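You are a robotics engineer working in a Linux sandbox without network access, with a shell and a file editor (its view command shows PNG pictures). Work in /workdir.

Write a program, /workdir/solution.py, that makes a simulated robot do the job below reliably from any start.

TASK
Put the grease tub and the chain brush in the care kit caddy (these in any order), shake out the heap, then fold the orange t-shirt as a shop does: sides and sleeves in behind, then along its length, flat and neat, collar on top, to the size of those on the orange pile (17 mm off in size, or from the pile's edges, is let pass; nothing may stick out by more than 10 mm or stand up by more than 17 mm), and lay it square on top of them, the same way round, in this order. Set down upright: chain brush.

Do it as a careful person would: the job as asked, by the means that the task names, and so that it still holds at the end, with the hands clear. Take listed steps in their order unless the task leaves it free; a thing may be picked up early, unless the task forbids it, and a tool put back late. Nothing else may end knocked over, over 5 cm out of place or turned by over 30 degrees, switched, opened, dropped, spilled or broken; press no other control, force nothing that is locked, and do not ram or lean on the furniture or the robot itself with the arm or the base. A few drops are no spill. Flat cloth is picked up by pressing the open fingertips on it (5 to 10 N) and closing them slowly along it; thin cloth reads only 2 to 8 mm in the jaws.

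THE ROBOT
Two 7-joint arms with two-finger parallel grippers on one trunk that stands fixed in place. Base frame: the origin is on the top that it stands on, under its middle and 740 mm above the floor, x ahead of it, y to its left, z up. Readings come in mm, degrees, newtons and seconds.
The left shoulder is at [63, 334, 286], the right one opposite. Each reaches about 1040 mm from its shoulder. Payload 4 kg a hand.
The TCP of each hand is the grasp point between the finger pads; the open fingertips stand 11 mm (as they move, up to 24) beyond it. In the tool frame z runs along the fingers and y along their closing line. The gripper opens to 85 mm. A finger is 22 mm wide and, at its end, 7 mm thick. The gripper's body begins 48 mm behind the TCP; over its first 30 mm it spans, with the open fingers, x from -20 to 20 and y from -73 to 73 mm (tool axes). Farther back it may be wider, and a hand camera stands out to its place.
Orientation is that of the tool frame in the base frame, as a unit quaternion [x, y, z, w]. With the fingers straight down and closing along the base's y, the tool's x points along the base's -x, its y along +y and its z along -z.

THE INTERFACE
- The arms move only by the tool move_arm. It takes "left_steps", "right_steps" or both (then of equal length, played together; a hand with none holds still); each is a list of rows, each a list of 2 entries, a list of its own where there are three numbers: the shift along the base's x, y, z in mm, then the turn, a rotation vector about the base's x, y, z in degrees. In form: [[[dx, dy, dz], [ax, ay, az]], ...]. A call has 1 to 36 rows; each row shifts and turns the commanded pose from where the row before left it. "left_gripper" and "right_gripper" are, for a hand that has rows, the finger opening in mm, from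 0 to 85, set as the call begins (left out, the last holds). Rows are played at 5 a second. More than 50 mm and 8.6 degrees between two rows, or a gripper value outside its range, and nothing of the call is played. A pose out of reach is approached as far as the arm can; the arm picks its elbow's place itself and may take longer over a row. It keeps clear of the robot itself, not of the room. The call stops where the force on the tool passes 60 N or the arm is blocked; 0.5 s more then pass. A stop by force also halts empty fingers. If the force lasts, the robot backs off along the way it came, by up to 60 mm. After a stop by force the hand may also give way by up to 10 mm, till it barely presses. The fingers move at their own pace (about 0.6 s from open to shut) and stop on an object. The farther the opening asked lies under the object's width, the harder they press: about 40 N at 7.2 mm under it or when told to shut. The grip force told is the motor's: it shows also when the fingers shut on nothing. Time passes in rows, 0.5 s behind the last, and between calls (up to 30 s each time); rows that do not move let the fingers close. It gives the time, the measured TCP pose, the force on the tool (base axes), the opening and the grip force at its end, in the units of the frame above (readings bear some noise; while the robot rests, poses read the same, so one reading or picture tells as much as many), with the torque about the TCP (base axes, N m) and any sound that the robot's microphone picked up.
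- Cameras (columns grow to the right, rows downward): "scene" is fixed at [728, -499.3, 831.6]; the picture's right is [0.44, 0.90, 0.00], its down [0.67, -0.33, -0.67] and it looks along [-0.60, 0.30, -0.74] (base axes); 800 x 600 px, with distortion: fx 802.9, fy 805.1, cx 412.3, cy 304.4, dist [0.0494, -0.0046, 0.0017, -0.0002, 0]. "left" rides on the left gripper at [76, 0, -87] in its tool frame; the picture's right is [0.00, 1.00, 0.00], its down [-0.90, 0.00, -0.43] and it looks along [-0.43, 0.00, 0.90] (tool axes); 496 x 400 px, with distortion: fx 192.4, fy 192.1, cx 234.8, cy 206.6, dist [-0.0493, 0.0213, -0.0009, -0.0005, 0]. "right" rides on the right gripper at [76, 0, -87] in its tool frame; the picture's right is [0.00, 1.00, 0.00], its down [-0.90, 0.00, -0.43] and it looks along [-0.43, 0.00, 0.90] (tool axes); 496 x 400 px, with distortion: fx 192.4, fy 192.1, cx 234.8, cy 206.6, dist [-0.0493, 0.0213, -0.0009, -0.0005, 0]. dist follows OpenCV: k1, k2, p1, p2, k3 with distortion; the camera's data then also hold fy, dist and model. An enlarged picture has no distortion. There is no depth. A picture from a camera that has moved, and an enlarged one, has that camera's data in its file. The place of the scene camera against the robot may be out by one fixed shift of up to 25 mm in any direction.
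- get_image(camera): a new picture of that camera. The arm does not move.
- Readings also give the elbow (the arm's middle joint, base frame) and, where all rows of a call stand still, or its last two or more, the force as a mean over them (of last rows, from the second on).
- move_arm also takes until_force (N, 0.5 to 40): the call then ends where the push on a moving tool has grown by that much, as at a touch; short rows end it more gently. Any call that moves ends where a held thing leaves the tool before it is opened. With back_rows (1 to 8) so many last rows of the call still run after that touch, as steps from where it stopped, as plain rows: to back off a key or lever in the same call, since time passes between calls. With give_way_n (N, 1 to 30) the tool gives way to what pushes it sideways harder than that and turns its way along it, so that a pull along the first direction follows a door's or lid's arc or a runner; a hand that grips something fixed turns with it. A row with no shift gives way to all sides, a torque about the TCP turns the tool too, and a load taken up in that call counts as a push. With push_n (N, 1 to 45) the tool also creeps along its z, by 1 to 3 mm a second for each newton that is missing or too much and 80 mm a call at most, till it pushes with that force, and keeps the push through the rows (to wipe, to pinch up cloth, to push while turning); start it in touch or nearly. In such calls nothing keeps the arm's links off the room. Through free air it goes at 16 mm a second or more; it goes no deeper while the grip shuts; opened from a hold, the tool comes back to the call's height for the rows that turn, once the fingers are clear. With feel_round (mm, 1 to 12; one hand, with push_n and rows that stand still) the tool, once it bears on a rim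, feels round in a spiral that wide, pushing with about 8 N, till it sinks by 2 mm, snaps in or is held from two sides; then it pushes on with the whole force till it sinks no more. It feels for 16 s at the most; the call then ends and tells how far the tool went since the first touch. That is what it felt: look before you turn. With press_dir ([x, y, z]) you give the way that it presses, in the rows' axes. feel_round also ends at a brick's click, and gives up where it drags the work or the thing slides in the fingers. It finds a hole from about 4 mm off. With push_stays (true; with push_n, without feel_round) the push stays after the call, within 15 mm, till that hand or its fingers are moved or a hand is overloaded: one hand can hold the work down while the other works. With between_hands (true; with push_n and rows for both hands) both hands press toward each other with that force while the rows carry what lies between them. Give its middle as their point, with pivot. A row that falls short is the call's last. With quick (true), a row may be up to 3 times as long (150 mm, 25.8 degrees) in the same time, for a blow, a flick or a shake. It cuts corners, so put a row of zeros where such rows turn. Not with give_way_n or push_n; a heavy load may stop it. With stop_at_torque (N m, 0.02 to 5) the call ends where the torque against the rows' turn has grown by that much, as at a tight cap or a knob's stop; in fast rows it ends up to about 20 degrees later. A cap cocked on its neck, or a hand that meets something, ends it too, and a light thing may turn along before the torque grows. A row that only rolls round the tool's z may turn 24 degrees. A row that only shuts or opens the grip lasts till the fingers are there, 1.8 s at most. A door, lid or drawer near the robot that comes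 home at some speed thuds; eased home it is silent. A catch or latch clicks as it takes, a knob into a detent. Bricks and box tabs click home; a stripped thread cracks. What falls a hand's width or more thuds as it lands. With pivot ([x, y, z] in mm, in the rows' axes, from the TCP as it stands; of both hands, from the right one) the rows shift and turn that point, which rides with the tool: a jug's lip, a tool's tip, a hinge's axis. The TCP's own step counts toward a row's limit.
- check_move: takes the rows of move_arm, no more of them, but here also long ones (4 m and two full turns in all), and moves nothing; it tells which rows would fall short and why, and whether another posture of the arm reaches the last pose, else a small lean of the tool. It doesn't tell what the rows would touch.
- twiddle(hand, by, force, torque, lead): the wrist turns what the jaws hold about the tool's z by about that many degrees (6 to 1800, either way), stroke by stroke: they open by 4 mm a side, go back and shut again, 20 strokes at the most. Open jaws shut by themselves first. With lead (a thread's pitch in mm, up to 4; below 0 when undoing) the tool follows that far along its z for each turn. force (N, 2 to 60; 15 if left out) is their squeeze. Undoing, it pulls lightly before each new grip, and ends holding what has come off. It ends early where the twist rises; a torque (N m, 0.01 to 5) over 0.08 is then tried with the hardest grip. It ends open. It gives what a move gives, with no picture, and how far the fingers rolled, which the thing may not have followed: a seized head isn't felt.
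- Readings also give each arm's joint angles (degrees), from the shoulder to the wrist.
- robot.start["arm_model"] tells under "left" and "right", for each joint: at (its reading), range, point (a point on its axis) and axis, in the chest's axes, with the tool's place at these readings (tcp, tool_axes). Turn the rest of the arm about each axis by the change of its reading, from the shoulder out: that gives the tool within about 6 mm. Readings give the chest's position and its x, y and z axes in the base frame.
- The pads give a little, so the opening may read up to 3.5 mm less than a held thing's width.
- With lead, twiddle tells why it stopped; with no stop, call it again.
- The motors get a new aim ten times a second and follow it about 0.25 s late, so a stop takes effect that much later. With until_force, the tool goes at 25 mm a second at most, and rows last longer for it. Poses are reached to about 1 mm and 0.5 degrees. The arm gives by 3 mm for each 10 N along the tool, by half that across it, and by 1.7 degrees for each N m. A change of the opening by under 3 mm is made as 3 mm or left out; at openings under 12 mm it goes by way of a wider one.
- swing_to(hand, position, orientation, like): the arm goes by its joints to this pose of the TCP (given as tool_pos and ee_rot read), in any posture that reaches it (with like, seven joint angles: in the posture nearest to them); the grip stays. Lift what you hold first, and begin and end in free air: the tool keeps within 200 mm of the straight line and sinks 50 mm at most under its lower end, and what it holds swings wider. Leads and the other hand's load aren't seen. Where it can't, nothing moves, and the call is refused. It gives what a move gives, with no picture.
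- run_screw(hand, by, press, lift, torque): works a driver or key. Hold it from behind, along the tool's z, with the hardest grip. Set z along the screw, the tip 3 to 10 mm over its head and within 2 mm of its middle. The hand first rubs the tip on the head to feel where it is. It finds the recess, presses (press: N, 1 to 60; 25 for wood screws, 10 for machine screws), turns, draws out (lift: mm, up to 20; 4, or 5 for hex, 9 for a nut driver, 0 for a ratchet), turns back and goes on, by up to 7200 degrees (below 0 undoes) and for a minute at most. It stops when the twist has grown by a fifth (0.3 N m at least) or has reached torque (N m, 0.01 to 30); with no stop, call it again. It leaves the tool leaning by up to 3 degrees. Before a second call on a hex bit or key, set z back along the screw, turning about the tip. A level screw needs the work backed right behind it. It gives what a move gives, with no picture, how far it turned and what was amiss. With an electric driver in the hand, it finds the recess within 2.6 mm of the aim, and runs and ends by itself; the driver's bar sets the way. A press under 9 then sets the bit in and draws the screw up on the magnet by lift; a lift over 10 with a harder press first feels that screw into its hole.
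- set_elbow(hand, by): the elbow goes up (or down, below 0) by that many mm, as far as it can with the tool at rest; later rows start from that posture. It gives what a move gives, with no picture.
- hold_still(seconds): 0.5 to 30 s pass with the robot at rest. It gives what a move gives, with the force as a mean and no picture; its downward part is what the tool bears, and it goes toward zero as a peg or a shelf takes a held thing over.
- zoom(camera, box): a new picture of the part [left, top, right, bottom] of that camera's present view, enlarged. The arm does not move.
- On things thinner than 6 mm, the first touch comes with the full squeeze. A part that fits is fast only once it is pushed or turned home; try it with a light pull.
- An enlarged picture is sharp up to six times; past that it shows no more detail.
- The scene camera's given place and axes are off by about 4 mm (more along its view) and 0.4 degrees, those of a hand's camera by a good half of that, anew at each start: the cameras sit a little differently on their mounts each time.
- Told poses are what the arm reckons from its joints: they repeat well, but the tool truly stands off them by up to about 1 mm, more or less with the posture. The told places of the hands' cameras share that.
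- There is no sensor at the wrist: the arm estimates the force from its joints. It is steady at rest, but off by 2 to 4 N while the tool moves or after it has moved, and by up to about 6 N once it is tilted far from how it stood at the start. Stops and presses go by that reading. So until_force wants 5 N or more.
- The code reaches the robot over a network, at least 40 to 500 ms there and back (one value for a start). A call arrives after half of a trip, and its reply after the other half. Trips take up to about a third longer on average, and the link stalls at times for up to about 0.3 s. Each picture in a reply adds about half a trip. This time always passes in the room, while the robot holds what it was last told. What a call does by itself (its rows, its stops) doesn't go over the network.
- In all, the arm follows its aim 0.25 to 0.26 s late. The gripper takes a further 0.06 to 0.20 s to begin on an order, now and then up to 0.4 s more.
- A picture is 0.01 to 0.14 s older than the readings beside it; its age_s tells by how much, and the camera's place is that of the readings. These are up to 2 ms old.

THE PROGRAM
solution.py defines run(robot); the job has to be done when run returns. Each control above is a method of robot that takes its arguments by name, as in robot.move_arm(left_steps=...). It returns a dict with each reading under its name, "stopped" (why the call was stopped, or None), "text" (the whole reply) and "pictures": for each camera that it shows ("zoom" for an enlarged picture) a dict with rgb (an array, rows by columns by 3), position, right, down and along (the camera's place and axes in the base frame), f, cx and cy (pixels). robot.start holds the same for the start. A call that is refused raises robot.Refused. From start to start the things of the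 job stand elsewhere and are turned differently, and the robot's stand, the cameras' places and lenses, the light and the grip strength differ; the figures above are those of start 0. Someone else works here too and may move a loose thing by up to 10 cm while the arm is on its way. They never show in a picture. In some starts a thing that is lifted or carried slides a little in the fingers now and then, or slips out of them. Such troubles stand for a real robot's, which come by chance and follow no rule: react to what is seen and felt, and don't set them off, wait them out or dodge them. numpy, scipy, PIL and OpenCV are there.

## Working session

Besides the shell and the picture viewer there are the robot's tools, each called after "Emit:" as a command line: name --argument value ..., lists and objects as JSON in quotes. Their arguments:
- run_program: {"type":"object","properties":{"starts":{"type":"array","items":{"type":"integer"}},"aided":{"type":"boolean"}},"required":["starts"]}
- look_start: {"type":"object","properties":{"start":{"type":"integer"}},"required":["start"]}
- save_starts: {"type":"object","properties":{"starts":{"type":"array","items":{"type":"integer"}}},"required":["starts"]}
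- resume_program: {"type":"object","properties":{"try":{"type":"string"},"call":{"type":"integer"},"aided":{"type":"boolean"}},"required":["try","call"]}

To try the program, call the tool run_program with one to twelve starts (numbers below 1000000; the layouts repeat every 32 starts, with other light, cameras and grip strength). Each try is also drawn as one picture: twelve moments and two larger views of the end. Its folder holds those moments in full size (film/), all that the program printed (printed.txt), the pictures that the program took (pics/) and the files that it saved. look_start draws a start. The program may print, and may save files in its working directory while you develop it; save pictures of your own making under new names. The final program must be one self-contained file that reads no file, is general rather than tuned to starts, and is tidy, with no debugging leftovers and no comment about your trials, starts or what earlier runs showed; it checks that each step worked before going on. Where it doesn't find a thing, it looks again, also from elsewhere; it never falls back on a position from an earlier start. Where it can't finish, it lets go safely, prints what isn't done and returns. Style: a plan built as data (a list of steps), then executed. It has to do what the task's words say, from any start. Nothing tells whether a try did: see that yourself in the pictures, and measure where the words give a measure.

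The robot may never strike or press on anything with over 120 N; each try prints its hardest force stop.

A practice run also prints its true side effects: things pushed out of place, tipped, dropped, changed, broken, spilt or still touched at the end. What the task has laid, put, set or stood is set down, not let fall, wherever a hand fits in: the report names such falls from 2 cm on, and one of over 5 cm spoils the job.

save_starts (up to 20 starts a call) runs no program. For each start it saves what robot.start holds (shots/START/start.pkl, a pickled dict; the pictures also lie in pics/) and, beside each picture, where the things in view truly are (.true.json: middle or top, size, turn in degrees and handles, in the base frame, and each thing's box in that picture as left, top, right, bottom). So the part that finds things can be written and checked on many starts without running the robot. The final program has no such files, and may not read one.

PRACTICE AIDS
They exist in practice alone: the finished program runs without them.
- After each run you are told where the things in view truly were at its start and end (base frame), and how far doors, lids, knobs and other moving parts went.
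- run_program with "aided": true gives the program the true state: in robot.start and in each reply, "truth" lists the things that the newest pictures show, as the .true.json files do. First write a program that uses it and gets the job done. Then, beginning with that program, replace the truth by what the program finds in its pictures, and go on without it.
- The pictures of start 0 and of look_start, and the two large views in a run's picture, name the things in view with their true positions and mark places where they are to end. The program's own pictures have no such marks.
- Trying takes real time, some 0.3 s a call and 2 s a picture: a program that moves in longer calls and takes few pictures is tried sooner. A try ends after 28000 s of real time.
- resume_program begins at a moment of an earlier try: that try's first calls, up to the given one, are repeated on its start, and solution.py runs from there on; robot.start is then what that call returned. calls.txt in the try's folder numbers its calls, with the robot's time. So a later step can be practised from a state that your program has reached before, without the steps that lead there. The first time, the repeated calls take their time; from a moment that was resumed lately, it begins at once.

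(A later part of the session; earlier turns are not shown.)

View /workdir/v/a.png

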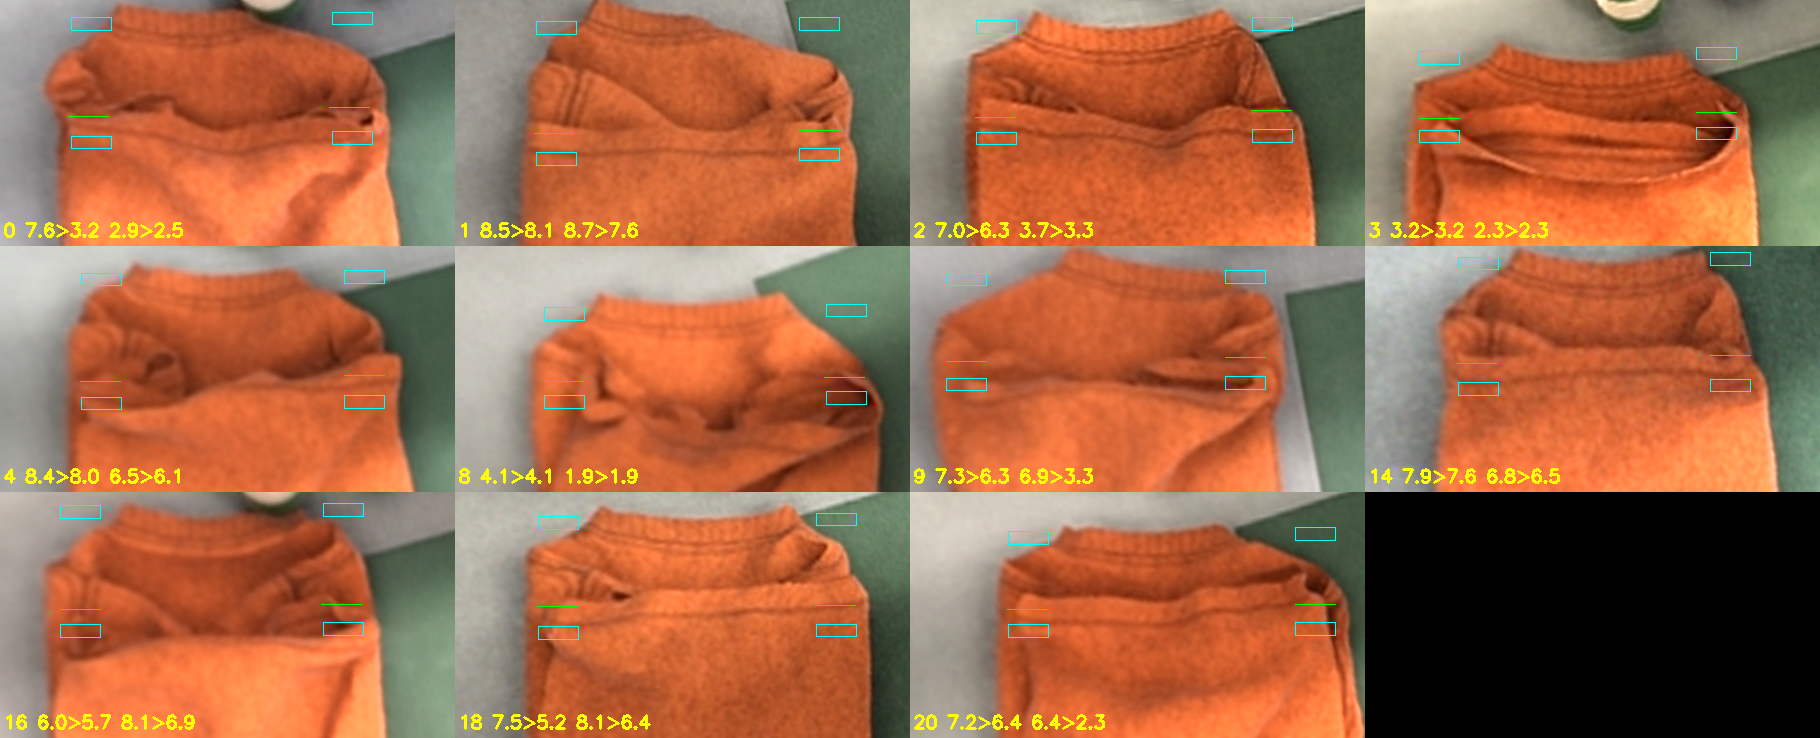

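```bash
cd /workdir && wc -l src/*.py && cat src/a_geometry.py src/b_arms.py
```

```text
  229 src/a_geometry.py
  242 src/b_arms.py
  155 src/c_vision.py
  102 src/d_handling.py
   49 src/e_shirt.py
  222 src/f_kit.py
  130 src/g_spread.py
   68 src/h_fold.py
  114 src/i_pile.py
   51 src/y_plan.py
   88 src/z_dev.py
 1450 total
import cv2
import numpy as np
from scipy import ndimage
from scipy.optimize import least_squares
from scipy.spatial.transform import Rotation

# ---------------------------------------------------------------------------------------------
# Geometry. Work is done in the bench frame: u along the wall, v toward the wall, z up (mm).
# A hand's pose is [u, v, z, yaw, lean u, lean v]: the place of its shut fingertips, the direction
# of its camera's side, and the tilt (degrees) toward which its fingers point.
# ---------------------------------------------------------------------------------------------
BENCH = Rotation.from_euler("z", -45, degrees=True).as_matrix()
WALL = 450.0
HANDS = ("left", "right")
FOOT = {"left": (BENCH.T @ [60, 330, 0])[:2], "right": (BENCH.T @ [60, -330, 0])[:2]}
SHOULDER_Z, UPPER_ARM, FOREARM, WRIST_TO_TIP, TCP_TO_TIP = 286.0, 421.0, 314.0, 334.0, 24.0
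POST = np.array([[0, 0, 0, 0, 0, 35, 48], [-78, -78, 118, 44, 44, 102, 30], [-6, -6, 120, -150, -150, 940, 20]], float)
BEHIND_POST = np.array([[-6 + k / 2, -6 - k, 120, -150 + k / 2, -150 - k, 940, 20] for k in (50, 100, 150, 200, 250)])


class Trouble(Exception):
    """A step did not go as planned."""


def other(hand):
    return "right" if hand == "left" else "left"


def norm(a):
    return np.linalg.norm(a, axis=-1)


def unit(a):
    a = np.asarray(a, float)
    return a / np.maximum(norm(a), 1e-9)[..., None]


def heading(d):
    return np.degrees(np.arctan2(d[1], d[0]))


def toward(angle):
    return np.array([np.cos(np.radians(angle)), np.sin(np.radians(angle))])


def left_of(d):
    return np.array([-d[1], d[0]])


def wrap(angle):
    return (angle + 180) % 360 - 180


def moved(q, by=(0, 0), up=0.0):
    shifted = np.array(q, float)
    shifted[:3] += [by[0], by[1], up]
    return shifted


def tool_axes(q):
    """The tool's axes (as columns) in the bench frame, for one pose or many."""
    q = np.asarray(q, float)
    zero = np.zeros_like(q[..., 0])
    tilt = Rotation.from_rotvec(np.stack([q[..., 5], -q[..., 4], zero], -1), degrees=True)
    turn = Rotation.from_rotvec(np.stack([zero, zero, q[..., 3]], -1), degrees=True)
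    return (tilt * turn).as_matrix() * [1, -1, -1]


def pose_from_reading(position, quaternion):
    axes = BENCH.T @ Rotation.from_quat(quaternion).as_matrix()
    lean = unit(axes[:2, 2]) * np.degrees(np.arccos(np.clip(-axes[2, 2], -1, 1)))
    upright = Rotation.from_rotvec([-lean[1], lean[0], 0], degrees=True).as_matrix() @ axes
    return np.array([*(BENCH.T @ position + TCP_TO_TIP * axes[:, 2]), heading(upright[:, 0]), *lean])


def in_range(hand, xy, yaw):
    """The same direction, counted so that the wrist's end stop is not crossed."""
    outward = heading(np.asarray(xy[:2]) - FOOT[hand])
    return outward + wrap(yaw - outward)


def upright_rod(xy, height, radius):
    """An obstacle, given like all others by two ends and a radius."""
    return [xy[0], xy[1], 0, xy[0], xy[1], max(height - 0.6 * radius, 1), radius]


class Chain:
    """An arm's joints: tells how the elbow will swing while the tool follows a path."""

    def __init__(self, hand, model):
        chest = np.array([0, 0, SHOULDER_Z])
        self.hand = hand
        self.zero = np.array(model["at"])
        self.points = (np.array(model["point"]) + chest) @ BENCH
        self.axes = unit(model["axis"]) @ BENCH
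        self.tool = BENCH.T @ np.array(model["tool_axes"]).T
        self.tip = (np.array(model["tcp"]) + chest) @ BENCH + TCP_TO_TIP * self.tool[:, 2]

    def place(self, joints):
        turns = Rotation.from_rotvec(self.axes * (joints - self.zero)[:, None], degrees=True).as_matrix()
        turned, shift, points, axes = np.eye(3), np.zeros(3), [], []
        for point, axis, turn in zip(self.points, self.axes, turns):
            points.append(turned @ point + shift)
            axes.append(turned @ axis)
            shift = shift + turned @ (point - turn @ point)
            turned = turned @ turn
        return turned @ self.tip + shift, turned @ self.tool, np.array(points), np.array(axes)

    def swivel(self, joints):
        """The elbow's angle from upright, about the line from the shoulder to the wrist."""
        points = self.place(joints)[2]
        line, elbow = unit(points[5] - points[1]), points[3] - points[1]
        upward = unit([0, 0, 1] - line * line[2])
        return heading([elbow @ upward, elbow @ np.cross(upward, line)])

    def jacobian(self, joints):
        tip, _, points, axes = self.place(joints)
        return np.vstack([np.cross(axes, tip - points).T / 1000, axes.T])

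    def nearer(self, joints, q, free=1.0):
        """Joint angles that bring the tool nearer to a pose, with the least change."""
        tip, tool = self.place(joints)[:2]
        jacobian = self.jacobian(joints) * free
        error = [*(q[:3] - tip) / 1000, *Rotation.from_matrix(tool_axes(q) @ tool.T).as_rotvec()]
        return joints + np.degrees(jacobian.T @ np.linalg.solve(jacobian @ jacobian.T + 1e-5 * np.eye(6), error))

    def follow(self, joints, start, poses):
        """The joint angles at each pose of a path."""
        result = []
        for before, after in zip([start, *poses], poses):
            for q in np.linspace(before, after, 4)[1:]:
                joints = self.nearer(joints, q)
            result.append(joints)
        return np.array(result)

    def posture(self, q, swivel=0.0):
        """The joint angles for a pose, with the elbow so many degrees to the side of the arm's line."""
        wrist = q[:3] - WRIST_TO_TIP * tool_axes(q)[:, 2] - [*FOOT[self.hand], SHOULDER_Z]
        span, outward, sense = norm(wrist), heading(wrist), -1 if self.hand == "left" else 1
        bend = np.degrees(np.arccos(np.clip((span ** 2 - UPPER_ARM ** 2 - FOREARM ** 2) / (2 * UPPER_ARM * FOREARM), -1, 1)))
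        lift = np.degrees(np.arccos(wrist[2] / span)) - heading([UPPER_ARM, 0] + FOREARM * toward(bend))
        turn = sense * (outward - 45)
        reached = np.clip(turn, -165, 165)
        joints = np.array([reached, lift, reached - turn, bend, 0, 180 - lift - bend, sense * (q[3] - outward)])
        for _ in range(5):
            joints = self.nearer(joints, q, np.arange(7) != 2)
        for _ in range(40):
            lack = swivel - self.swivel(joints)
            if abs(lack) < 0.6:
                break
            idle = np.linalg.svd(self.jacobian(joints))[2][-1]
            rate = self.swivel(joints + idle) - self.swivel(joints)
            joints = self.nearer(joints + np.clip(lack / rate, -8, 8) * idle, q)
        return self.nearer(joints, q)


def hand_balls(opening):
    """Balls [x, y, z, radius] that cover a hand, in tool axes from its fingertips."""
    half = opening / 2
    balls = [[x, side * y, z, radius] for side in (1, -1) for x, y, z, radius in
             ((6, half + 3, -6, 6), (-6, half + 3, -6, 6), (0, half + 3, -24, 12), (0, half + 10, -46, 17))]
    balls += [[0, side * (0.3 * half + 40), -86, 21] for side in (1, -1)]
    balls += [[0, 0, -99, 40], [0, 0, -144, 45], [0, 0, -199, 45], [0, 0, -264, 45], [0, 0, -334, 58],
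              [76, 0, -121, 20], [65, 28, -194, 24], [65, -28, -194, 24], [-52, 0, -134, 24]]
    return np.array(balls, float)


def arm_balls(hand, q, opening, swivel):
    """Balls [poses, balls, 4] that cover hand and arm, and the room that the joints have left."""
    q = np.atleast_2d(q)
    axes, own = tool_axes(q), hand_balls(opening)
    centres = q[:, None, :3] + np.einsum("nij,bj->nbi", axes, own[:, :3])
    shoulder = np.array([*FOOT[hand], SHOULDER_Z])
    wrist = q[:, :3] - WRIST_TO_TIP * axes[:, :, 2]
    span, line = norm(wrist - shoulder), unit(wrist - shoulder)
    along = np.clip((UPPER_ARM ** 2 - FOREARM ** 2 + span ** 2) / (2 * span), 0, UPPER_ARM)
    upward = unit([0, 0, 1] - line * line[:, 2:])
    swivel = np.radians(np.reshape(swivel, (-1, 1)))
    outward = np.cos(swivel) * upward + np.sin(swivel) * np.cross(upward, line)
    elbow = shoulder + line * along[:, None] + outward * np.sqrt(UPPER_ARM ** 2 - along ** 2)[:, None]
    share = np.array([0.25, 0.5, 0.75, 1.0])[None, :, None]
    forearm = wrist[:, None] + share * (elbow - wrist)[:, None]
    upper = shoulder + (share - 0.25) * (elbow - shoulder)[:, None]
    centres = np.concatenate([centres, forearm, upper], 1)
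    radii = np.broadcast_to(np.concatenate([own[:, 3], [45, 45, 48, 64, 66, 50, 50, 52]])[:, None], (*centres.shape[:2], 1))
    forward = np.einsum("ni,nij->jn", unit(wrist - elbow), axes)
    bend = np.degrees(np.arccos(np.clip(forward[2], -1, 1)))
    offset = wrist[:, :2] - FOOT[hand]
    twist = q[:, 3] - heading(offset.T)
    twist = np.abs(twist + wrap(heading(forward) - twist))
    slack = np.min([span - 238, 732 - span, norm(offset) - 130, 3 * (117 - bend), 3 * (175 - twist)], 0)
    return np.concatenate([centres, radii], 2), slack


def gap_to_rods(balls, rods):
    gap = np.full(len(balls), np.inf)
    for rod in rods:
        offset, along = balls[..., :3] - rod[:3], rod[3:6] - rod[:3]
        nearest = np.clip(offset @ along / (along @ along), 0, 1)[..., None] * along
        gap = np.minimum(gap, (norm(offset - nearest) - balls[..., 3]).min(1) - rod[6])
    return gap


def gap_between(balls, others):
    a, b = balls[..., :3], others[..., :3]
    squares = np.sum(a * a, -1)[..., None] + np.sum(b * b, -1)[..., None, :] - 2 * a @ np.swapaxes(b, -1, -2)
    return (np.sqrt(np.maximum(squares, 0)) - balls[..., 3:] - others[..., None, :, 3]).min((-1, -2))


def clearances(hand, q, opening, swivel, things, other_arm):
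    """How far each pose keeps the arm from its limits and from all that it could touch."""
    balls, slack = arm_balls(hand, q, opening, swivel)
    gripper = balls[:, :len(hand_balls(opening))]
    column = np.array([upright_rod(FOOT[hand], 290, 50)])
    return {"joints": slack,
            "wall": (WALL - balls[..., 1] - balls[..., 3]).min(1),
            "bench": (gripper[:, 8:, 2] - gripper[:, 8:, 3]).min(1),
            "post": gap_to_rods(balls, [*POST, *BEHIND_POST]),
            "itself": np.minimum(gap_to_rods(gripper, column), gap_between(gripper, balls[:, -4:])),
            "things": gap_to_rods(gripper, things),
            "other arm": gap_between(balls, other_arm)}


def block_rods(centre, angle, size, height):
    """Rods that fill a flat block whose length points along the angle."""
    along, radius = toward(angle), height / 2
    ends = [centre + side * (size[1] / 2 - 0.6 * radius) * along for side in (1, -1)]
    offsets = np.linspace(-1, 1, 5) * (size[0] / 2 - 0.6 * radius)
    return [[*(ends[0] + k * left_of(along)), radius, *(ends[1] + k * left_of(along)), radius, radius + 3] for k in offsets]


# ---------------------------------------------------------------------------------------------
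# Motion. A stop is [u, v, z, yaw]; the lean that keeps the arm clear is worked out here.
# ---------------------------------------------------------------------------------------------
LEANS = np.array([[0.0, 0.0]] + [tilt * toward(a) for tilt in (4, 8, 13, 18, 24, 30, 37, 45, 54)
                                 for a in np.arange(0, 360, 15 if tilt > 10 else 30)])
MARGINS = {"joints": 24, "wall": 11, "bench": 14, "post": 15, "itself": 24, "things": 12, "other arm": 20}
SWIVELS = {"left": (5.0,), "right": (-16.0, -32.0, -48.0, -64.0)}
STEP, TURN, SWIVEL_PLAY = 46.0, 8.4, 8.0


def with_leans(stop):
    return np.column_stack([np.tile(stop[:4], (len(LEANS), 1)), LEANS])


class Arms:
    """Moves both hands and keeps the newest readings."""

    def __init__(self, robot):
        self.robot = robot
        self.reading = dict(robot.start)
        self.chain = {hand: Chain(hand, robot.start["arm_model"][hand]) for hand in HANDS}
        self.things = np.zeros((0, 7))
        self.aim = {}
        for hand in HANDS:
            q = self.measured(hand)
            expected = heading(q[:2] - FOOT[hand]) + self.joints(hand)[6] * (-1 if hand == "left" else 1)
            q[3] = expected + wrap(q[3] - expected)
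            self.aim[hand] = q

    def measured(self, hand):
        q = pose_from_reading(self.reading[hand + "_tool_pos"], self.reading[hand + "_ee_rot"])
        if hand in self.aim:
            q[3] = self.aim[hand][3] + wrap(q[3] - self.aim[hand][3])
        return q

    def joints(self, hand):
        return np.array(self.reading[hand + "_joint angles"], float)

    def swivel(self, hand):
        return self.chain[hand].swivel(self.joints(hand))

    def gap(self, hand):
        return self.reading[hand + "_finger_gap"]

    def force(self, hand):
        return BENCH.T @ self.reading[hand + "_force"]

    def plan(self, stops, opening=None, cant=None, spacing=2 * STEP, steered=False):
        """Poses through the stops, with the least lean that keeps both arms clear. cant is the lean along the
        closing line that the last pose should have. In a steered plan, each pose ends with its elbow's swivel."""
        count = max(len(places) for places in stops.values())
        paths = {hand: [self.aim[hand][:4]] for hand in HANDS}
        for i in range(count):
            goals = {hand: stops[hand][min(i, len(stops[hand]) - 1)] if hand in stops else paths[hand][0] for hand in HANDS}
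            moves = [np.array(goals[hand], float) - paths[hand][-1] for hand in HANDS]
            parts = int(np.ceil(max(max(norm(d[:3]) / spacing, abs(d[3]) / (3.8 * TURN), 1) for d in moves)))
            for hand in HANDS:
                paths[hand] += list(np.linspace(paths[hand][-1], goals[hand], parts + 1)[1:])
        count = len(paths["left"]) - 1
        poses = {hand: np.column_stack([paths[hand][1:], np.tile(self.aim[hand][4:] * (hand not in stops), (count, 1))])
                 for hand in HANDS}
        swivel = {hand: np.full(count, self.swivel(hand)) for hand in HANDS}
        width = {hand: max(self.gap(hand), (opening or 0) * (hand in stops)) for hand in HANDS}
        for _ in range(2):
            for hand in sorted(stops, reverse=steered):
                neighbour = arm_balls(other(hand), poses[other(hand)], width[other(hand)], swivel[other(hand)])[0]
                choices = np.tile(SWIVELS[hand], (count, 1)) if steered else swivel[hand][:, None]
                poses[hand], swivel[hand] = self.lean_along(hand, poses[hand], width[hand], choices, neighbour, cant)
                if not steered:
                    swivel[hand] = self.drift(hand, poses[hand])
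        return {hand: np.column_stack([poses[hand], swivel[hand]]) if steered else poses[hand] for hand in stops}

    def drift(self, hand, poses):
        """The swivel that the elbow will take by itself at each pose of a path."""
        chain = self.chain[hand]
        return np.array([chain.swivel(angles) for angles in chain.follow(self.joints(hand), self.aim[hand], poses)])

    def strain(self, hand, poses, opening, swivel, neighbour):
        """What speaks against each of some poses: its lean, and all that it comes too near to."""
        room = clearances(hand, poses, opening, swivel, self.things, neighbour)
        lack = np.array([np.maximum(1 - room[name] / margin, 0) for name, margin in MARGINS.items()])
        return 0.5 * norm(poses[:, 4:]) + np.sum(15 * lack + 70 * lack ** 2, 0)

    def other_arm(self, hand):
        hand = other(hand)
        return arm_balls(hand, self.aim[hand], self.gap(hand), self.swivel(hand))[0][0]

    def lean_along(self, hand, poses, opening, swivels, neighbour, cant):
        """The cheapest sequence of leans along a path, and of the swivels that are open to each pose."""
        def effort(lean, swivel):
            return 0.4 * lean + 0.02 * lean ** 2 + 0.15 * np.abs(swivel)

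        option, leans = np.divmod(np.arange(swivels.shape[1] * len(LEANS)), len(LEANS))
        leans, angles = LEANS[leans], swivels[0, option]
        change = effort(norm(leans[:, None] - leans), angles[:, None] - angles).astype(np.float32)
        total, choices = effort(norm(leans - self.aim[hand][4:]), angles - self.swivel(hand)), []
        plays = (-SWIVEL_PLAY, SWIVEL_PLAY) if swivels.shape[1] > 1 else (0,)
        for i, q in enumerate(poses):
            states = np.column_stack([np.tile(q[:4], (len(leans), 1)), leans])
            cost = np.mean([self.strain(hand, states, opening, swivels[i, option] + play, neighbour[i]) for play in plays], 0)
            if cant is not None and i == len(poses) - 1:
                cost += 3 * np.abs(leans @ left_of(toward(q[3])) - cant) + 0.5 * norm(leans)
            if i:
                ways = total.astype(np.float32) + change
                choices.append(np.argmin(ways, 1))
                total = np.min(ways, 1)
            total = total + cost
        picked = [np.argmin(total)]
        for choice in reversed(choices):
            picked.append(choice[picked[-1]])
        picked = picked[::-1]
        return np.column_stack([poses[:, :4], leans[picked]]), swivels[np.arange(len(poses)), option[picked]]

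    def sound_part(self, paths):
        """How many poses of the paths can be followed before an elbow has strayed too far."""
        count = len(next(iter(paths.values())))
        for hand, poses in paths.items():
            swivel = self.drift(hand, poses)
            room = [clearances(hand, poses, 0, angle, self.things, self.other_arm(hand)) for angle in (swivel, 0)]
            strays = np.abs(swivel) > 35
            for name in ("wall", "post"):
                strays |= room[0][name] < np.minimum(room[1][name] - 7, 14)
            count = min([count, *np.nonzero(strays)[0]])
        return count

    def travel(self, stops, step=STEP, grip=None):
        """Takes one hand or both through their stops, and sets the elbows right where they stray."""
        stops = {hand: np.atleast_2d(np.array(places, float)) for hand, places in stops.items()}
        paths = self.plan(stops, grip, spacing=2 * step)
        count = self.sound_part(paths)
        while count < len(next(iter(paths.values()))):
            if count:
                self.go({hand: path[:count] for hand, path in paths.items()}, step=step, grip=grip)
            for hand in paths:
                self.untwist(hand, 3)
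            paths = self.plan({hand: path[count:, :4] for hand, path in paths.items()}, grip, spacing=2.1 * step)
            count = max(self.sound_part(paths), 1)
        self.go(paths, step=step, grip=grip)

    def steer(self, stops, step=STEP, spacing=45, cant=None):
        """Takes the hands through their stops, with the elbows set so that the arms bend round what is in their way."""
        paths = self.plan(stops, cant=cant, spacing=spacing, steered=True)
        while len(next(iter(paths.values()))):
            count = 36
            for hand, path in paths.items():
                if np.any(np.abs(self.drift(hand, path[:2, :6]) - path[:2, 6]) > SWIVEL_PLAY + 3):
                    self.set_elbow(hand, path[:2, 6].mean())
                strays = np.abs(self.drift(hand, path[:, :6]) - path[:, 6]) > SWIVEL_PLAY + 3
                count = max(min([count, *np.nonzero(strays)[0]]), 1)
            self.go({hand: path[:count, :6] for hand, path in paths.items()}, step=step)
            paths = {hand: path[count:] for hand, path in paths.items()}

    def set_elbow(self, hand, swivel):
        """Raises or lowers an elbow to a swivel, with the tool at rest."""
        chain = self.chain[hand]
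        now, then = (chain.place(joints)[2][3, 2] for joints in (self.joints(hand), chain.posture(self.aim[hand], swivel)))
        joints = self.joints(hand) #DEV
        reply = self.robot.set_elbow(hand=hand, by=float(then - now + 5 * np.sign(then - now)))
        self.reading.update(reply)
        DEV["calls"] = DEV.get("calls", 0) + 1; log("#%d elbow" % DEV["calls"], hand, "by %.0f" % (then - now), "sw %.0f -> %.0f want %.0f" % (chain.swivel(joints), chain.swivel(self.joints(hand)), swivel), self.joints(hand).round(), self.reading["time_s"], np.round(self.measured(hand) - self.aim[hand], 1), reply["stopped"] or "", [l for l in reply["text"].split("\n") if not l.startswith(("left_", "right_", "time_s", "chest", "left joints", "right joints"))]) #DEV
        if reply["stopped"]:
            raise Trouble(reply["stopped"])

    def cut(self, paths, step):
        """Cuts the hands' paths into poses that lie one row apart."""
        poses = {hand: [self.aim[hand].copy()] for hand in paths}
        for hand in paths:
            if self.aim[hand][2] > 30 and not 0.5 < self.gap(hand) < 15:
                poses[hand][0][:3] += np.clip(self.measured(hand)[:3] - self.aim[hand][:3], -1.5, 1.5)
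        for i in range(max(len(path) for path in paths.values())):
            goals = {hand: path[min(i, len(path) - 1)] for hand, path in paths.items()}
            length = step[i] if np.ndim(step) else step
            moves = [goals[hand] - poses[hand][-1] for hand in paths]
            count = max(max(norm(d[:3]) / length, 1.02 * norm(d[3:]) / TURN, 1) for d in moves)
            for hand in paths:
                poses[hand] += list(np.linspace(poses[hand][-1], goals[hand], int(np.ceil(count - 0.01)) + 1)[1:])
        return {hand: np.array(chain) for hand, chain in poses.items()}

    def go(self, paths, step=STEP, grip=None, **options):
        """Takes the hands through their poses together. Tells whether a touch ended the move."""
        chains = self.cut({hand: np.atleast_2d(path) for hand, path in paths.items()}, step)
        count = len(next(iter(chains.values()))) - 1
        for first in range(0, count, 36):
            call = dict(options)
            for hand, chain in chains.items():
                part = chain[first:first + 37]
                axes = tool_axes(part)
                shifts = np.diff(part[:, :3] - TCP_TO_TIP * axes[:, :, 2], axis=0) @ BENCH.T
                turns = Rotation.from_matrix(BENCH @ axes[1:] @ np.swapaxes(BENCH @ axes[:-1], 1, 2))
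                call[hand + "_steps"] = np.stack([shifts, turns.as_rotvec(degrees=True)], 1).tolist()
                if grip is not None:
                    call[hand + "_gripper"] = float(grip)
                self.aim[hand] = part[-1].copy()
            before = {h: self.joints(h) for h in HANDS} #DEV
            reply = self.robot.move_arm(**call)
            self.reading.update(reply)
            trace_move(self, chains, first, reply, before, options) #DEV
            short = "out of reach" in reply["text"] and any(
                norm(self.measured(hand)[:3] - self.aim[hand][:3]) > 8 for hand in chains)
            if reply["stopped"] or short or "push_n" in options:
                for hand in chains:
                    self.aim[hand] = self.measured(hand)
                    self.aim[hand][2] -= 0.3 * max(self.force(hand)[2], 0)
            if reply["stopped"] and "as much as was asked" in reply["stopped"]:
                return True
            if reply["stopped"] and "left the tool" in reply["stopped"] and all(self.gap(hand) > 20 for hand in chains):
                rest = {hand: chain[np.argmin(norm(chain[:, :3] - self.aim[hand][:3])) + 1:] for hand, chain in chains.items()}
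                return self.go({hand: [*part, chains[hand][-1]] for hand, part in rest.items()}, **options)
            if reply["stopped"] or short:
                raise Trouble(reply["stopped"] or "a pose was out of reach")
        return False

    def grip(self, hands, opening, rows=2, **options):
        self.go({hand: [self.aim[hand]] * rows for hand in hands}, grip=opening, **options)

    def swing(self, hand, q, swivel=0.0):
        """Moves an arm by its joints to a pose in free air, and sets its elbow."""
        axes = BENCH @ tool_axes(q)
        joints = self.joints(hand) #DEV
        reply = self.robot.swing_to(hand=hand, position=(BENCH @ q[:3] - TCP_TO_TIP * axes[:, 2]).tolist(),
                                    orientation=Rotation.from_matrix(axes).as_quat().tolist(),
                                    like=self.chain[hand].posture(q, swivel).tolist())
        self.reading.update(reply)
        self.aim[hand] = np.array(q, float)
        DEV["calls"] = DEV.get("calls", 0) + 1; log("#%d swing" % DEV["calls"], hand, joints.round(), self.joints(hand).round(), self.reading["time_s"], np.round(self.measured(hand) - q, 1), reply["stopped"] or "", "gap", self.gap(hand)) #DEV
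        self.aim[hand] = self.measured(hand)
        if reply["stopped"]:
            raise Trouble(reply["stopped"])

    def untwist(self, hand, limit=15):
        if abs(self.swivel(hand)) > limit or abs(self.joints(hand)[2]) > 2 * limit:
            self.swing(hand, self.aim[hand])

    def look(self, camera, box=None):
        if box is None:
            reply = self.robot.get_image(camera=camera)
        else:
            reply = self.robot.zoom(camera=camera, box=[int(round(side)) for side in box])
        trace_picture(self, camera, box, reply) #DEV
        return View(reply["pictures"][camera if box is None else "zoom"])
```

```bash
cd /workdir && cat src/d_handling.py src/h_fold.py src/i_pile.py
```

```text
# ---------------------------------------------------------------------------------------------
# Looking at cloth and taking hold of it
# ---------------------------------------------------------------------------------------------
CAMERA_OUT, CAMERA_UP = 76.0, 111.0


def nearest_yaw(hand, xy, direction, near, turns=(0, 180)):
    """The yaw along a line that lies nearest to another one and within the wrist's range."""
    outward = heading(np.asarray(xy[:2]) - FOOT[hand])
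    return min((in_range(hand, xy, direction + turn) for turn in turns),
               key=lambda yaw: abs(yaw - near) + 1000 * (abs(yaw - outward) > 155))


def viewpoint(centre, height, yaw):
    """The stop at which a hand's camera stands over a place."""
    return [*(np.asarray(centre, float) + (0.08 * height - CAMERA_OUT) * toward(yaw)), height - CAMERA_UP, yaw]


def close_view(arms, camera, low, high, z):
    """An enlarged picture of a part of the bench."""
    corners = [[u, v, z] for u in (low[0], high[0]) for v in (low[1], high[1])]
    return arms.look(camera, arms.look(camera).box_round(corners))


def close_look(arms, camera, low, high, z=2.0):
    return close_view(arms, camera, low, high, z).plan(low, high, z)


def reach_down(arms, spots, opening, level=0.0):
    """Sets open fingertips on the cloth. A spot is [u, v, yaw]."""
    paths = arms.plan({hand: [[u, v, level + 55, yaw], [u, v, level, yaw]] for hand, (u, v, yaw) in spots.items()},
                      opening, cant=0)
    for hand, path in paths.items():
        last = moved(path[-1], up=11 * abs(np.sin(np.radians(path[-1][4:] @ toward(path[-1][3])))) - 0.5)
        paths[hand] = [*path[:-2], moved(last, up=50), moved(last, up=12), last]
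    arms.go(paths, grip=opening, step=[STEP] * (len(paths[hand]) - 1) + [7])


def grazing(q, opening):
    """The pose at the height at which the lower fingertip just meets the bench."""
    x, y, z = np.abs(tool_axes(q)[2])
    return moved(q, up=11 * x + (opening / 2 + 7) * y - 13 * (opening / 85) ** 2 * z - q[2])


def pinch(arms, spots, opening=40, level=0.0):
    """Pinches the cloth and tells whether each hand has it."""
    reach_down(arms, spots, opening, level)
    arms.grip(list(spots), 0)
    return all(holds_cloth(arms, hand) for hand in spots)


def take_edges(arms, spots, inward, opening=32, level=0.0):
    """Pinches the cloth's edge; a hand that has missed it tries again, farther in."""
    for depth in (0, 6, 13):
        missing = {hand: (*(spot[:2] + depth * inward[hand]), spot[2]) for hand, spot in spots.items()}
        if depth:
            missing = {hand: spot for hand, spot in missing.items() if not holds_cloth(arms, hand)}
        if pinch(arms, missing, opening, level):
            return
    raise Trouble("the cloth's edge could not be pinched")


def holds_cloth(arms, hand):
    return 1.0 < arms.gap(hand) < 20


def check_hold(arms, hands):
    if not all(holds_cloth(arms, hand) for hand in hands):
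        raise Trouble("the cloth has slipped from the fingers")


def shake(arms, across, times=2):
    """Both hands flick the hanging cloth to and fro."""
    swings = [(-50, 0), (50, -50)] * times + [(0, 0), (0, 0)]
    arms.go({hand: [moved(arms.aim[hand], out * across, up) for out, up in swings] for hand in HANDS}, step=149, quick=True)


def span(arms):
    return norm(arms.aim["right"][:3] - arms.aim["left"][:3])


def draw_taut(arms, most):
    """Moves the hands apart until the cloth between them is straight. Tells whether it is."""
    apart = unit(arms.aim["right"][:2] - arms.aim["left"][:2])
    ways = {"left": -apart, "right": apart}
    by = (most - span(arms)) / 2
    taut = arms.go({hand: moved(arms.aim[hand], by * way) for hand, way in ways.items()}, step=4, until_force=7)
    if taut:
        arms.go({hand: moved(arms.aim[hand], -2.5 * way) for hand, way in ways.items()})
    return taut


def pair(centre, angle, width, z, yaws):
    """Stops for both hands, side by side: angle is the direction from the left one to the right one."""
    return {hand: [*(np.asarray(centre) + side * width / 2 * toward(angle)), z, yaw]
            for hand, side, yaw in zip(HANDS, (-1, 1), yaws)}


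def in_turn(*pairs):
    return {hand: [stops[hand] for stops in pairs] for hand in HANDS}


# ---------------------------------------------------------------------------------------------
# Folding
# ---------------------------------------------------------------------------------------------
ARCH = np.array([[0.12, 0.45], [0.3, 0.85], [0.5, 1.0], [0.7, 0.8], [0.88, 0.3], [1.0, 0.0]])
SIDE_FOLD = 95.0


def cloth_points(job):
    """The places that the shirt covers, in its own frame."""
    plan, mask = job.sight
    return job.shirt.own(plan.grid[opened(mask, 3)])


def turn_over(arms, targets, heights):
    """Carries the pinched cloth over in an arch, to a stop for each hand."""
    stops = {}
    for hand, target in targets.items():
        start = arms.aim[hand][:4]
        stops[hand] = [moved(start + (target - start) * share, up=heights[hand] * rise) for share, rise in ARCH]
    arms.travel(stops, step=30)
    check_hold(arms, targets)


def fold_side(job, side):
    """Folds one side with its sleeve in over the back."""
    arms, shirt = job.arms, job.shirt
    own = cloth_points(job) * [side, 1]
    hem = np.percentile(own[(own[:, 0] > 120) & (own[:, 0] < 145), 1], 0.3)
    edge = own[abs(own[:, 1] - hem - 22) < 10, 0].max()
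    upper = own[own[:, 1] > -175]
    reach = upper @ [1, 0.15]
    cuff = upper[reach > reach.max() - 3].mean(0)
    grips = {"left": (edge - 6, hem + 18), "right": (cuff[0] - 7, cuff[1] - 4)}
    log("grips", side, np.round(list(grips.values())).tolist()) #DEV
    spots = {hand: (*shirt.place(side * x, y), shirt.angle) for hand, (x, y) in grips.items()}
    arms.travel({hand: [u, v, 130, yaw] for hand, (u, v, yaw) in spots.items()})
    take_edges(arms, spots, {hand: -side * shirt.across for hand in HANDS})
    grips["left"] = (HALF_BODY + 1, hem + 18)
    if cuff[0] > 205:
        grips["right"] = (233, -112)
    turn_over(arms, {hand: np.array([*shirt.place(side * (2 * SIDE_FOLD - x), y), level, shirt.angle])
                     for (hand, (x, y)), level in zip(grips.items(), (9, 12))},
              {"left": 45, "right": 0.7 * (grips["right"][0] - SIDE_FOLD)})
    arms.grip(HANDS, 30)
    survey(job)


def fold_length(job):
    """Folds the hem up to the shoulders."""
    arms, shirt = job.arms, job.shirt
    own = cloth_points(job)
    sides = np.percentile(own[own[:, 1] < -380, 0], [99.5, 0.5])
    grips = {hand: (x, own[abs(own[:, 0] - x) < 10, 1].min() + 4) for hand, x in zip(HANDS, sides + [-24, 24])}
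    log("grips", np.round(list(grips.values())).tolist(), sides.round()) #DEV
    yaws = {"left": shirt.angle + 90, "right": shirt.angle + 270}
    spots = {hand: (*shirt.place(x, y), yaws[hand]) for hand, (x, y) in grips.items()}
    arms.travel({"left": [[60, 330, 250, -20], [*spots["left"][:2], 100, yaws["left"]]],
                 "right": [[250, 80, 250, 130], [*spots["right"][:2], 100, yaws["right"]]]})
    take_edges(arms, spots, {hand: shirt.along for hand in HANDS}, 36)
    middle = np.percentile(own[abs(own[:, 1] + 100) < 50, 0], [0.5, 99.5]).mean()
    job.hem = (-55, -45)[dev_variant(arms.robot, 2)]; log("variant hem", job.hem)
    turn_over(arms, {hand: np.array([*shirt.place(x - sides.mean() + middle, job.hem - 10), 18, yaws[hand]])
                     for hand, (x, y) in grips.items()}, {hand: 140 for hand in HANDS})
    arms.grip(HANDS, 30)
    arms.travel({"left": [moved(arms.aim["left"][:4], up=90), [*shirt.place(100, -200), 250, 0]],
                 "right": [moved(arms.aim["right"][:4], up=130), [380, 0, 260, 120]]})


# ---------------------------------------------------------------------------------------------
# Onto the pile
# ---------------------------------------------------------------------------------------------
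PILE_AREA = ((-560.0, BENCH_EDGE), (-60.0, 220.0))
PILE_TOP = 62.0


def pass_post(arms, direction, yaw):
    """Swings the left arm between its own foot and the post, to the given side of them."""
    arms.swing("left", np.array([*(FOOT["left"] + 235 * toward(direction)), 385, direction + yaw, 0, 0]))


def go_round(arms, first, last, yaw):
    arms.travel({"left": [*(FOOT["left"] + 235 * toward(first)), 385, first + yaw]})
    pass_post(arms, last, yaw)


def find_pile(job):
    arms = job.arms
    go_round(arms, -20, -100, -20)
    arms.travel({"left": viewpoint((-270, -30), 480, -120)})
    plan = arms.look("left").plan(*PILE_AREA, PILE_TOP - 10, 2)
    centre = plan.grid[cloth_mask(plan)].mean(0)
    arms.travel({"left": viewpoint(centre, 420, -120)})
    plan = close_look(arms, "left", centre - 190, centre + 190, PILE_TOP - 10)
    mask = cloth_mask(plan)
    centre = plan.grid[mask].mean(0)
    fits = [fit_outline(plan, mask, FOLDED, Frame(centre + 113 * toward(angle), angle)) for angle in (60, 90, 120)]
    job.pile, misfit = min(fits, key=lambda fit: np.abs(fit[1]).mean())
    log("pile", job.pile.origin.round(), round(job.pile.angle, 1), np.abs(misfit).mean().round(1)) #DEV
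    go_round(arms, -100, -20, -20)


def hanging(frame, width, z):
    """Stops for both hands as they hold the folded shirt by its shoulders; the frame points the way its collar will."""
    return pair(frame.origin, frame.angle - 90, width, z, (frame.angle - 270, frame.angle + 90))


def take_shoulders(job):
    """Pinches all layers of the folded shirt at both its shoulders, and lifts it."""
    arms, shirt = job.arms, job.shirt
    survey(job, -120, 400, 12)
    own = cloth_points(job)
    sides = np.percentile(own[abs(own[:, 1] + 70) < 12, 0], [0.5, 99.5])
    places = sides + [19, -19]
    edge = np.mean([own[abs(own[:, 0] - x) < 8, 1].max() for x in places])
    inner = job.hem - 17
    opening, width = edge + 3 - inner, places[1] - places[0]
    line = Frame(shirt.place(places.mean(), inner + opening / 2), shirt.angle + 180)
    log("shoulders", sides.round(), edge.round(), "opening", opening.round(), "fold", np.percentile(own[:, 1], 0.5).round()) #DEV
    arms.travel({"left": [*line.place(130, 60), 240, line.angle - 270]}, grip=opening)
    arms.travel({"right": [[400, 120, 260, 130], [*line.place(-110, -20), 220, line.angle + 30]]}, grip=opening)
    arms.steer(in_turn(hanging(line, width + 30, 130), hanging(line, width, 40)), cant=0)
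    arms.go({hand: grazing(arms.aim[hand], opening) for hand in HANDS}, step=10)
    for gap in (*np.linspace(opening, 15, 4)[1:], 0):
        by = (opening - 15) / 6 - 0.7 if gap else 3
        arms.go({hand: grazing(moved(arms.aim[hand], by * line.along), max(gap, 10)) for hand in HANDS}, grip=gap)
    line = Frame(shirt.place(places.mean(), inner + 9), line.angle)
    way = ((15, 60), (55, 130), (115, 190), (170, 240))
    arms.steer(in_turn(*[hanging(Frame(line.place(0, y), line.angle), width, z) for y, z in way]), step=25)
    check_hold(arms, HANDS)
    job.held = width, inner + 9


def lay_on_pile(job):
    """Carries the hanging shirt round the post and draws it onto the pile, its fold first."""
    arms, pile, (width, grip) = job.arms, job.pile, job.held

    def over_pile(*way):
        return in_turn(*[hanging(Frame(pile.place(0, grip + y), pile.angle), width, PILE_TOP + z) for y, z in way])

    way = [Frame((10, 160), 125), Frame((-120, 90), 110), Frame((pile.origin[0] - 10, 40), (pile.angle + 100) / 2)]
    arms.steer(in_turn(*[hanging(frame, width, z) for frame, z in zip(way, (250, 265, 265))]), step=35)
    arms.steer(over_pile((-70, 205), (-170, 200)), step=30)
    check_hold(arms, HANDS)
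    arms.steer(over_pile((-176, 172), (-147, 144), (-100, 106), (-55, 64), (-20, 28), (4, 10)), step=20)
    check_hold(arms, HANDS)
    shots(arms) #DEV
    arms.go({hand: [moved(grazing(arms.aim[hand], 40), up=PILE_TOP + max(16 - 0.3 * norm(arms.aim[hand][4:]), 6))] * 2 for hand in HANDS}, grip=40)
    arms.go({hand: [moved(arms.aim[hand], (-grip - 8) * pile.along, z) for z in (0, 55)] for hand in HANDS}, step=12)
    arms.steer(in_turn(hanging(Frame(pile.place(0, -50), pile.angle), width + 50, 240)), step=25, spacing=70)
    arms.steer({"right": [[-50, 110, 260, 170], [200, 150, 300, 120]]}, spacing=70)


def pile_relief(job):
    """Places on the pile, in its own frame, with the height of the top shirt at each."""
    arms, centre, yaw = job.arms, job.pile.place(0, -112), -120
    views = []
    for side in (0, -1, 1):
        arms.travel({"left": viewpoint(centre + side * 70 * left_of(toward(yaw)), 410, yaw)}, grip=60)
        arms.untwist("left")
        views.append(close_view(arms, "left", centre - 150, centre + 150, 80))
    log("PILE", DEV["n"] - 4) #DEV
    own = np.stack(np.meshgrid(np.arange(-100, 100.0), np.arange(-235, 10.0)), -1)
    return own, relief(views, job.pile.place(own[..., 0], own[..., 1]), PILE_TOP + np.arange(-4, 62, 1.5)) - PILE_TOP


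def pat_down(job):
    """Presses the places that stand up."""
    arms, pile = job.arms, job.pile
    own, height = pile_relief(job)
    height = ndimage.gaussian_filter(height, 4) * np.all(np.abs(own - [0, -115]) < [78, 98], -1)
    for _ in range(7):
        if height.max() < 31:
            break
        hump = own.reshape(-1, 2)[np.argmax(height)]
        log("pat", hump, height.max().round()) #DEV
        height[norm(own - hump) < 36] = 0
        spot = pile.place(*hump)
        arms.travel({"left": [*spot, PILE_TOP + 70, nearest_yaw("left", spot, pile.angle, -130)]}, grip=22)
        arms.go({"left": [moved(arms.aim["left"], up=-61)] * 2 + [arms.aim["left"]]}, step=21)
    pile_relief(job)
```

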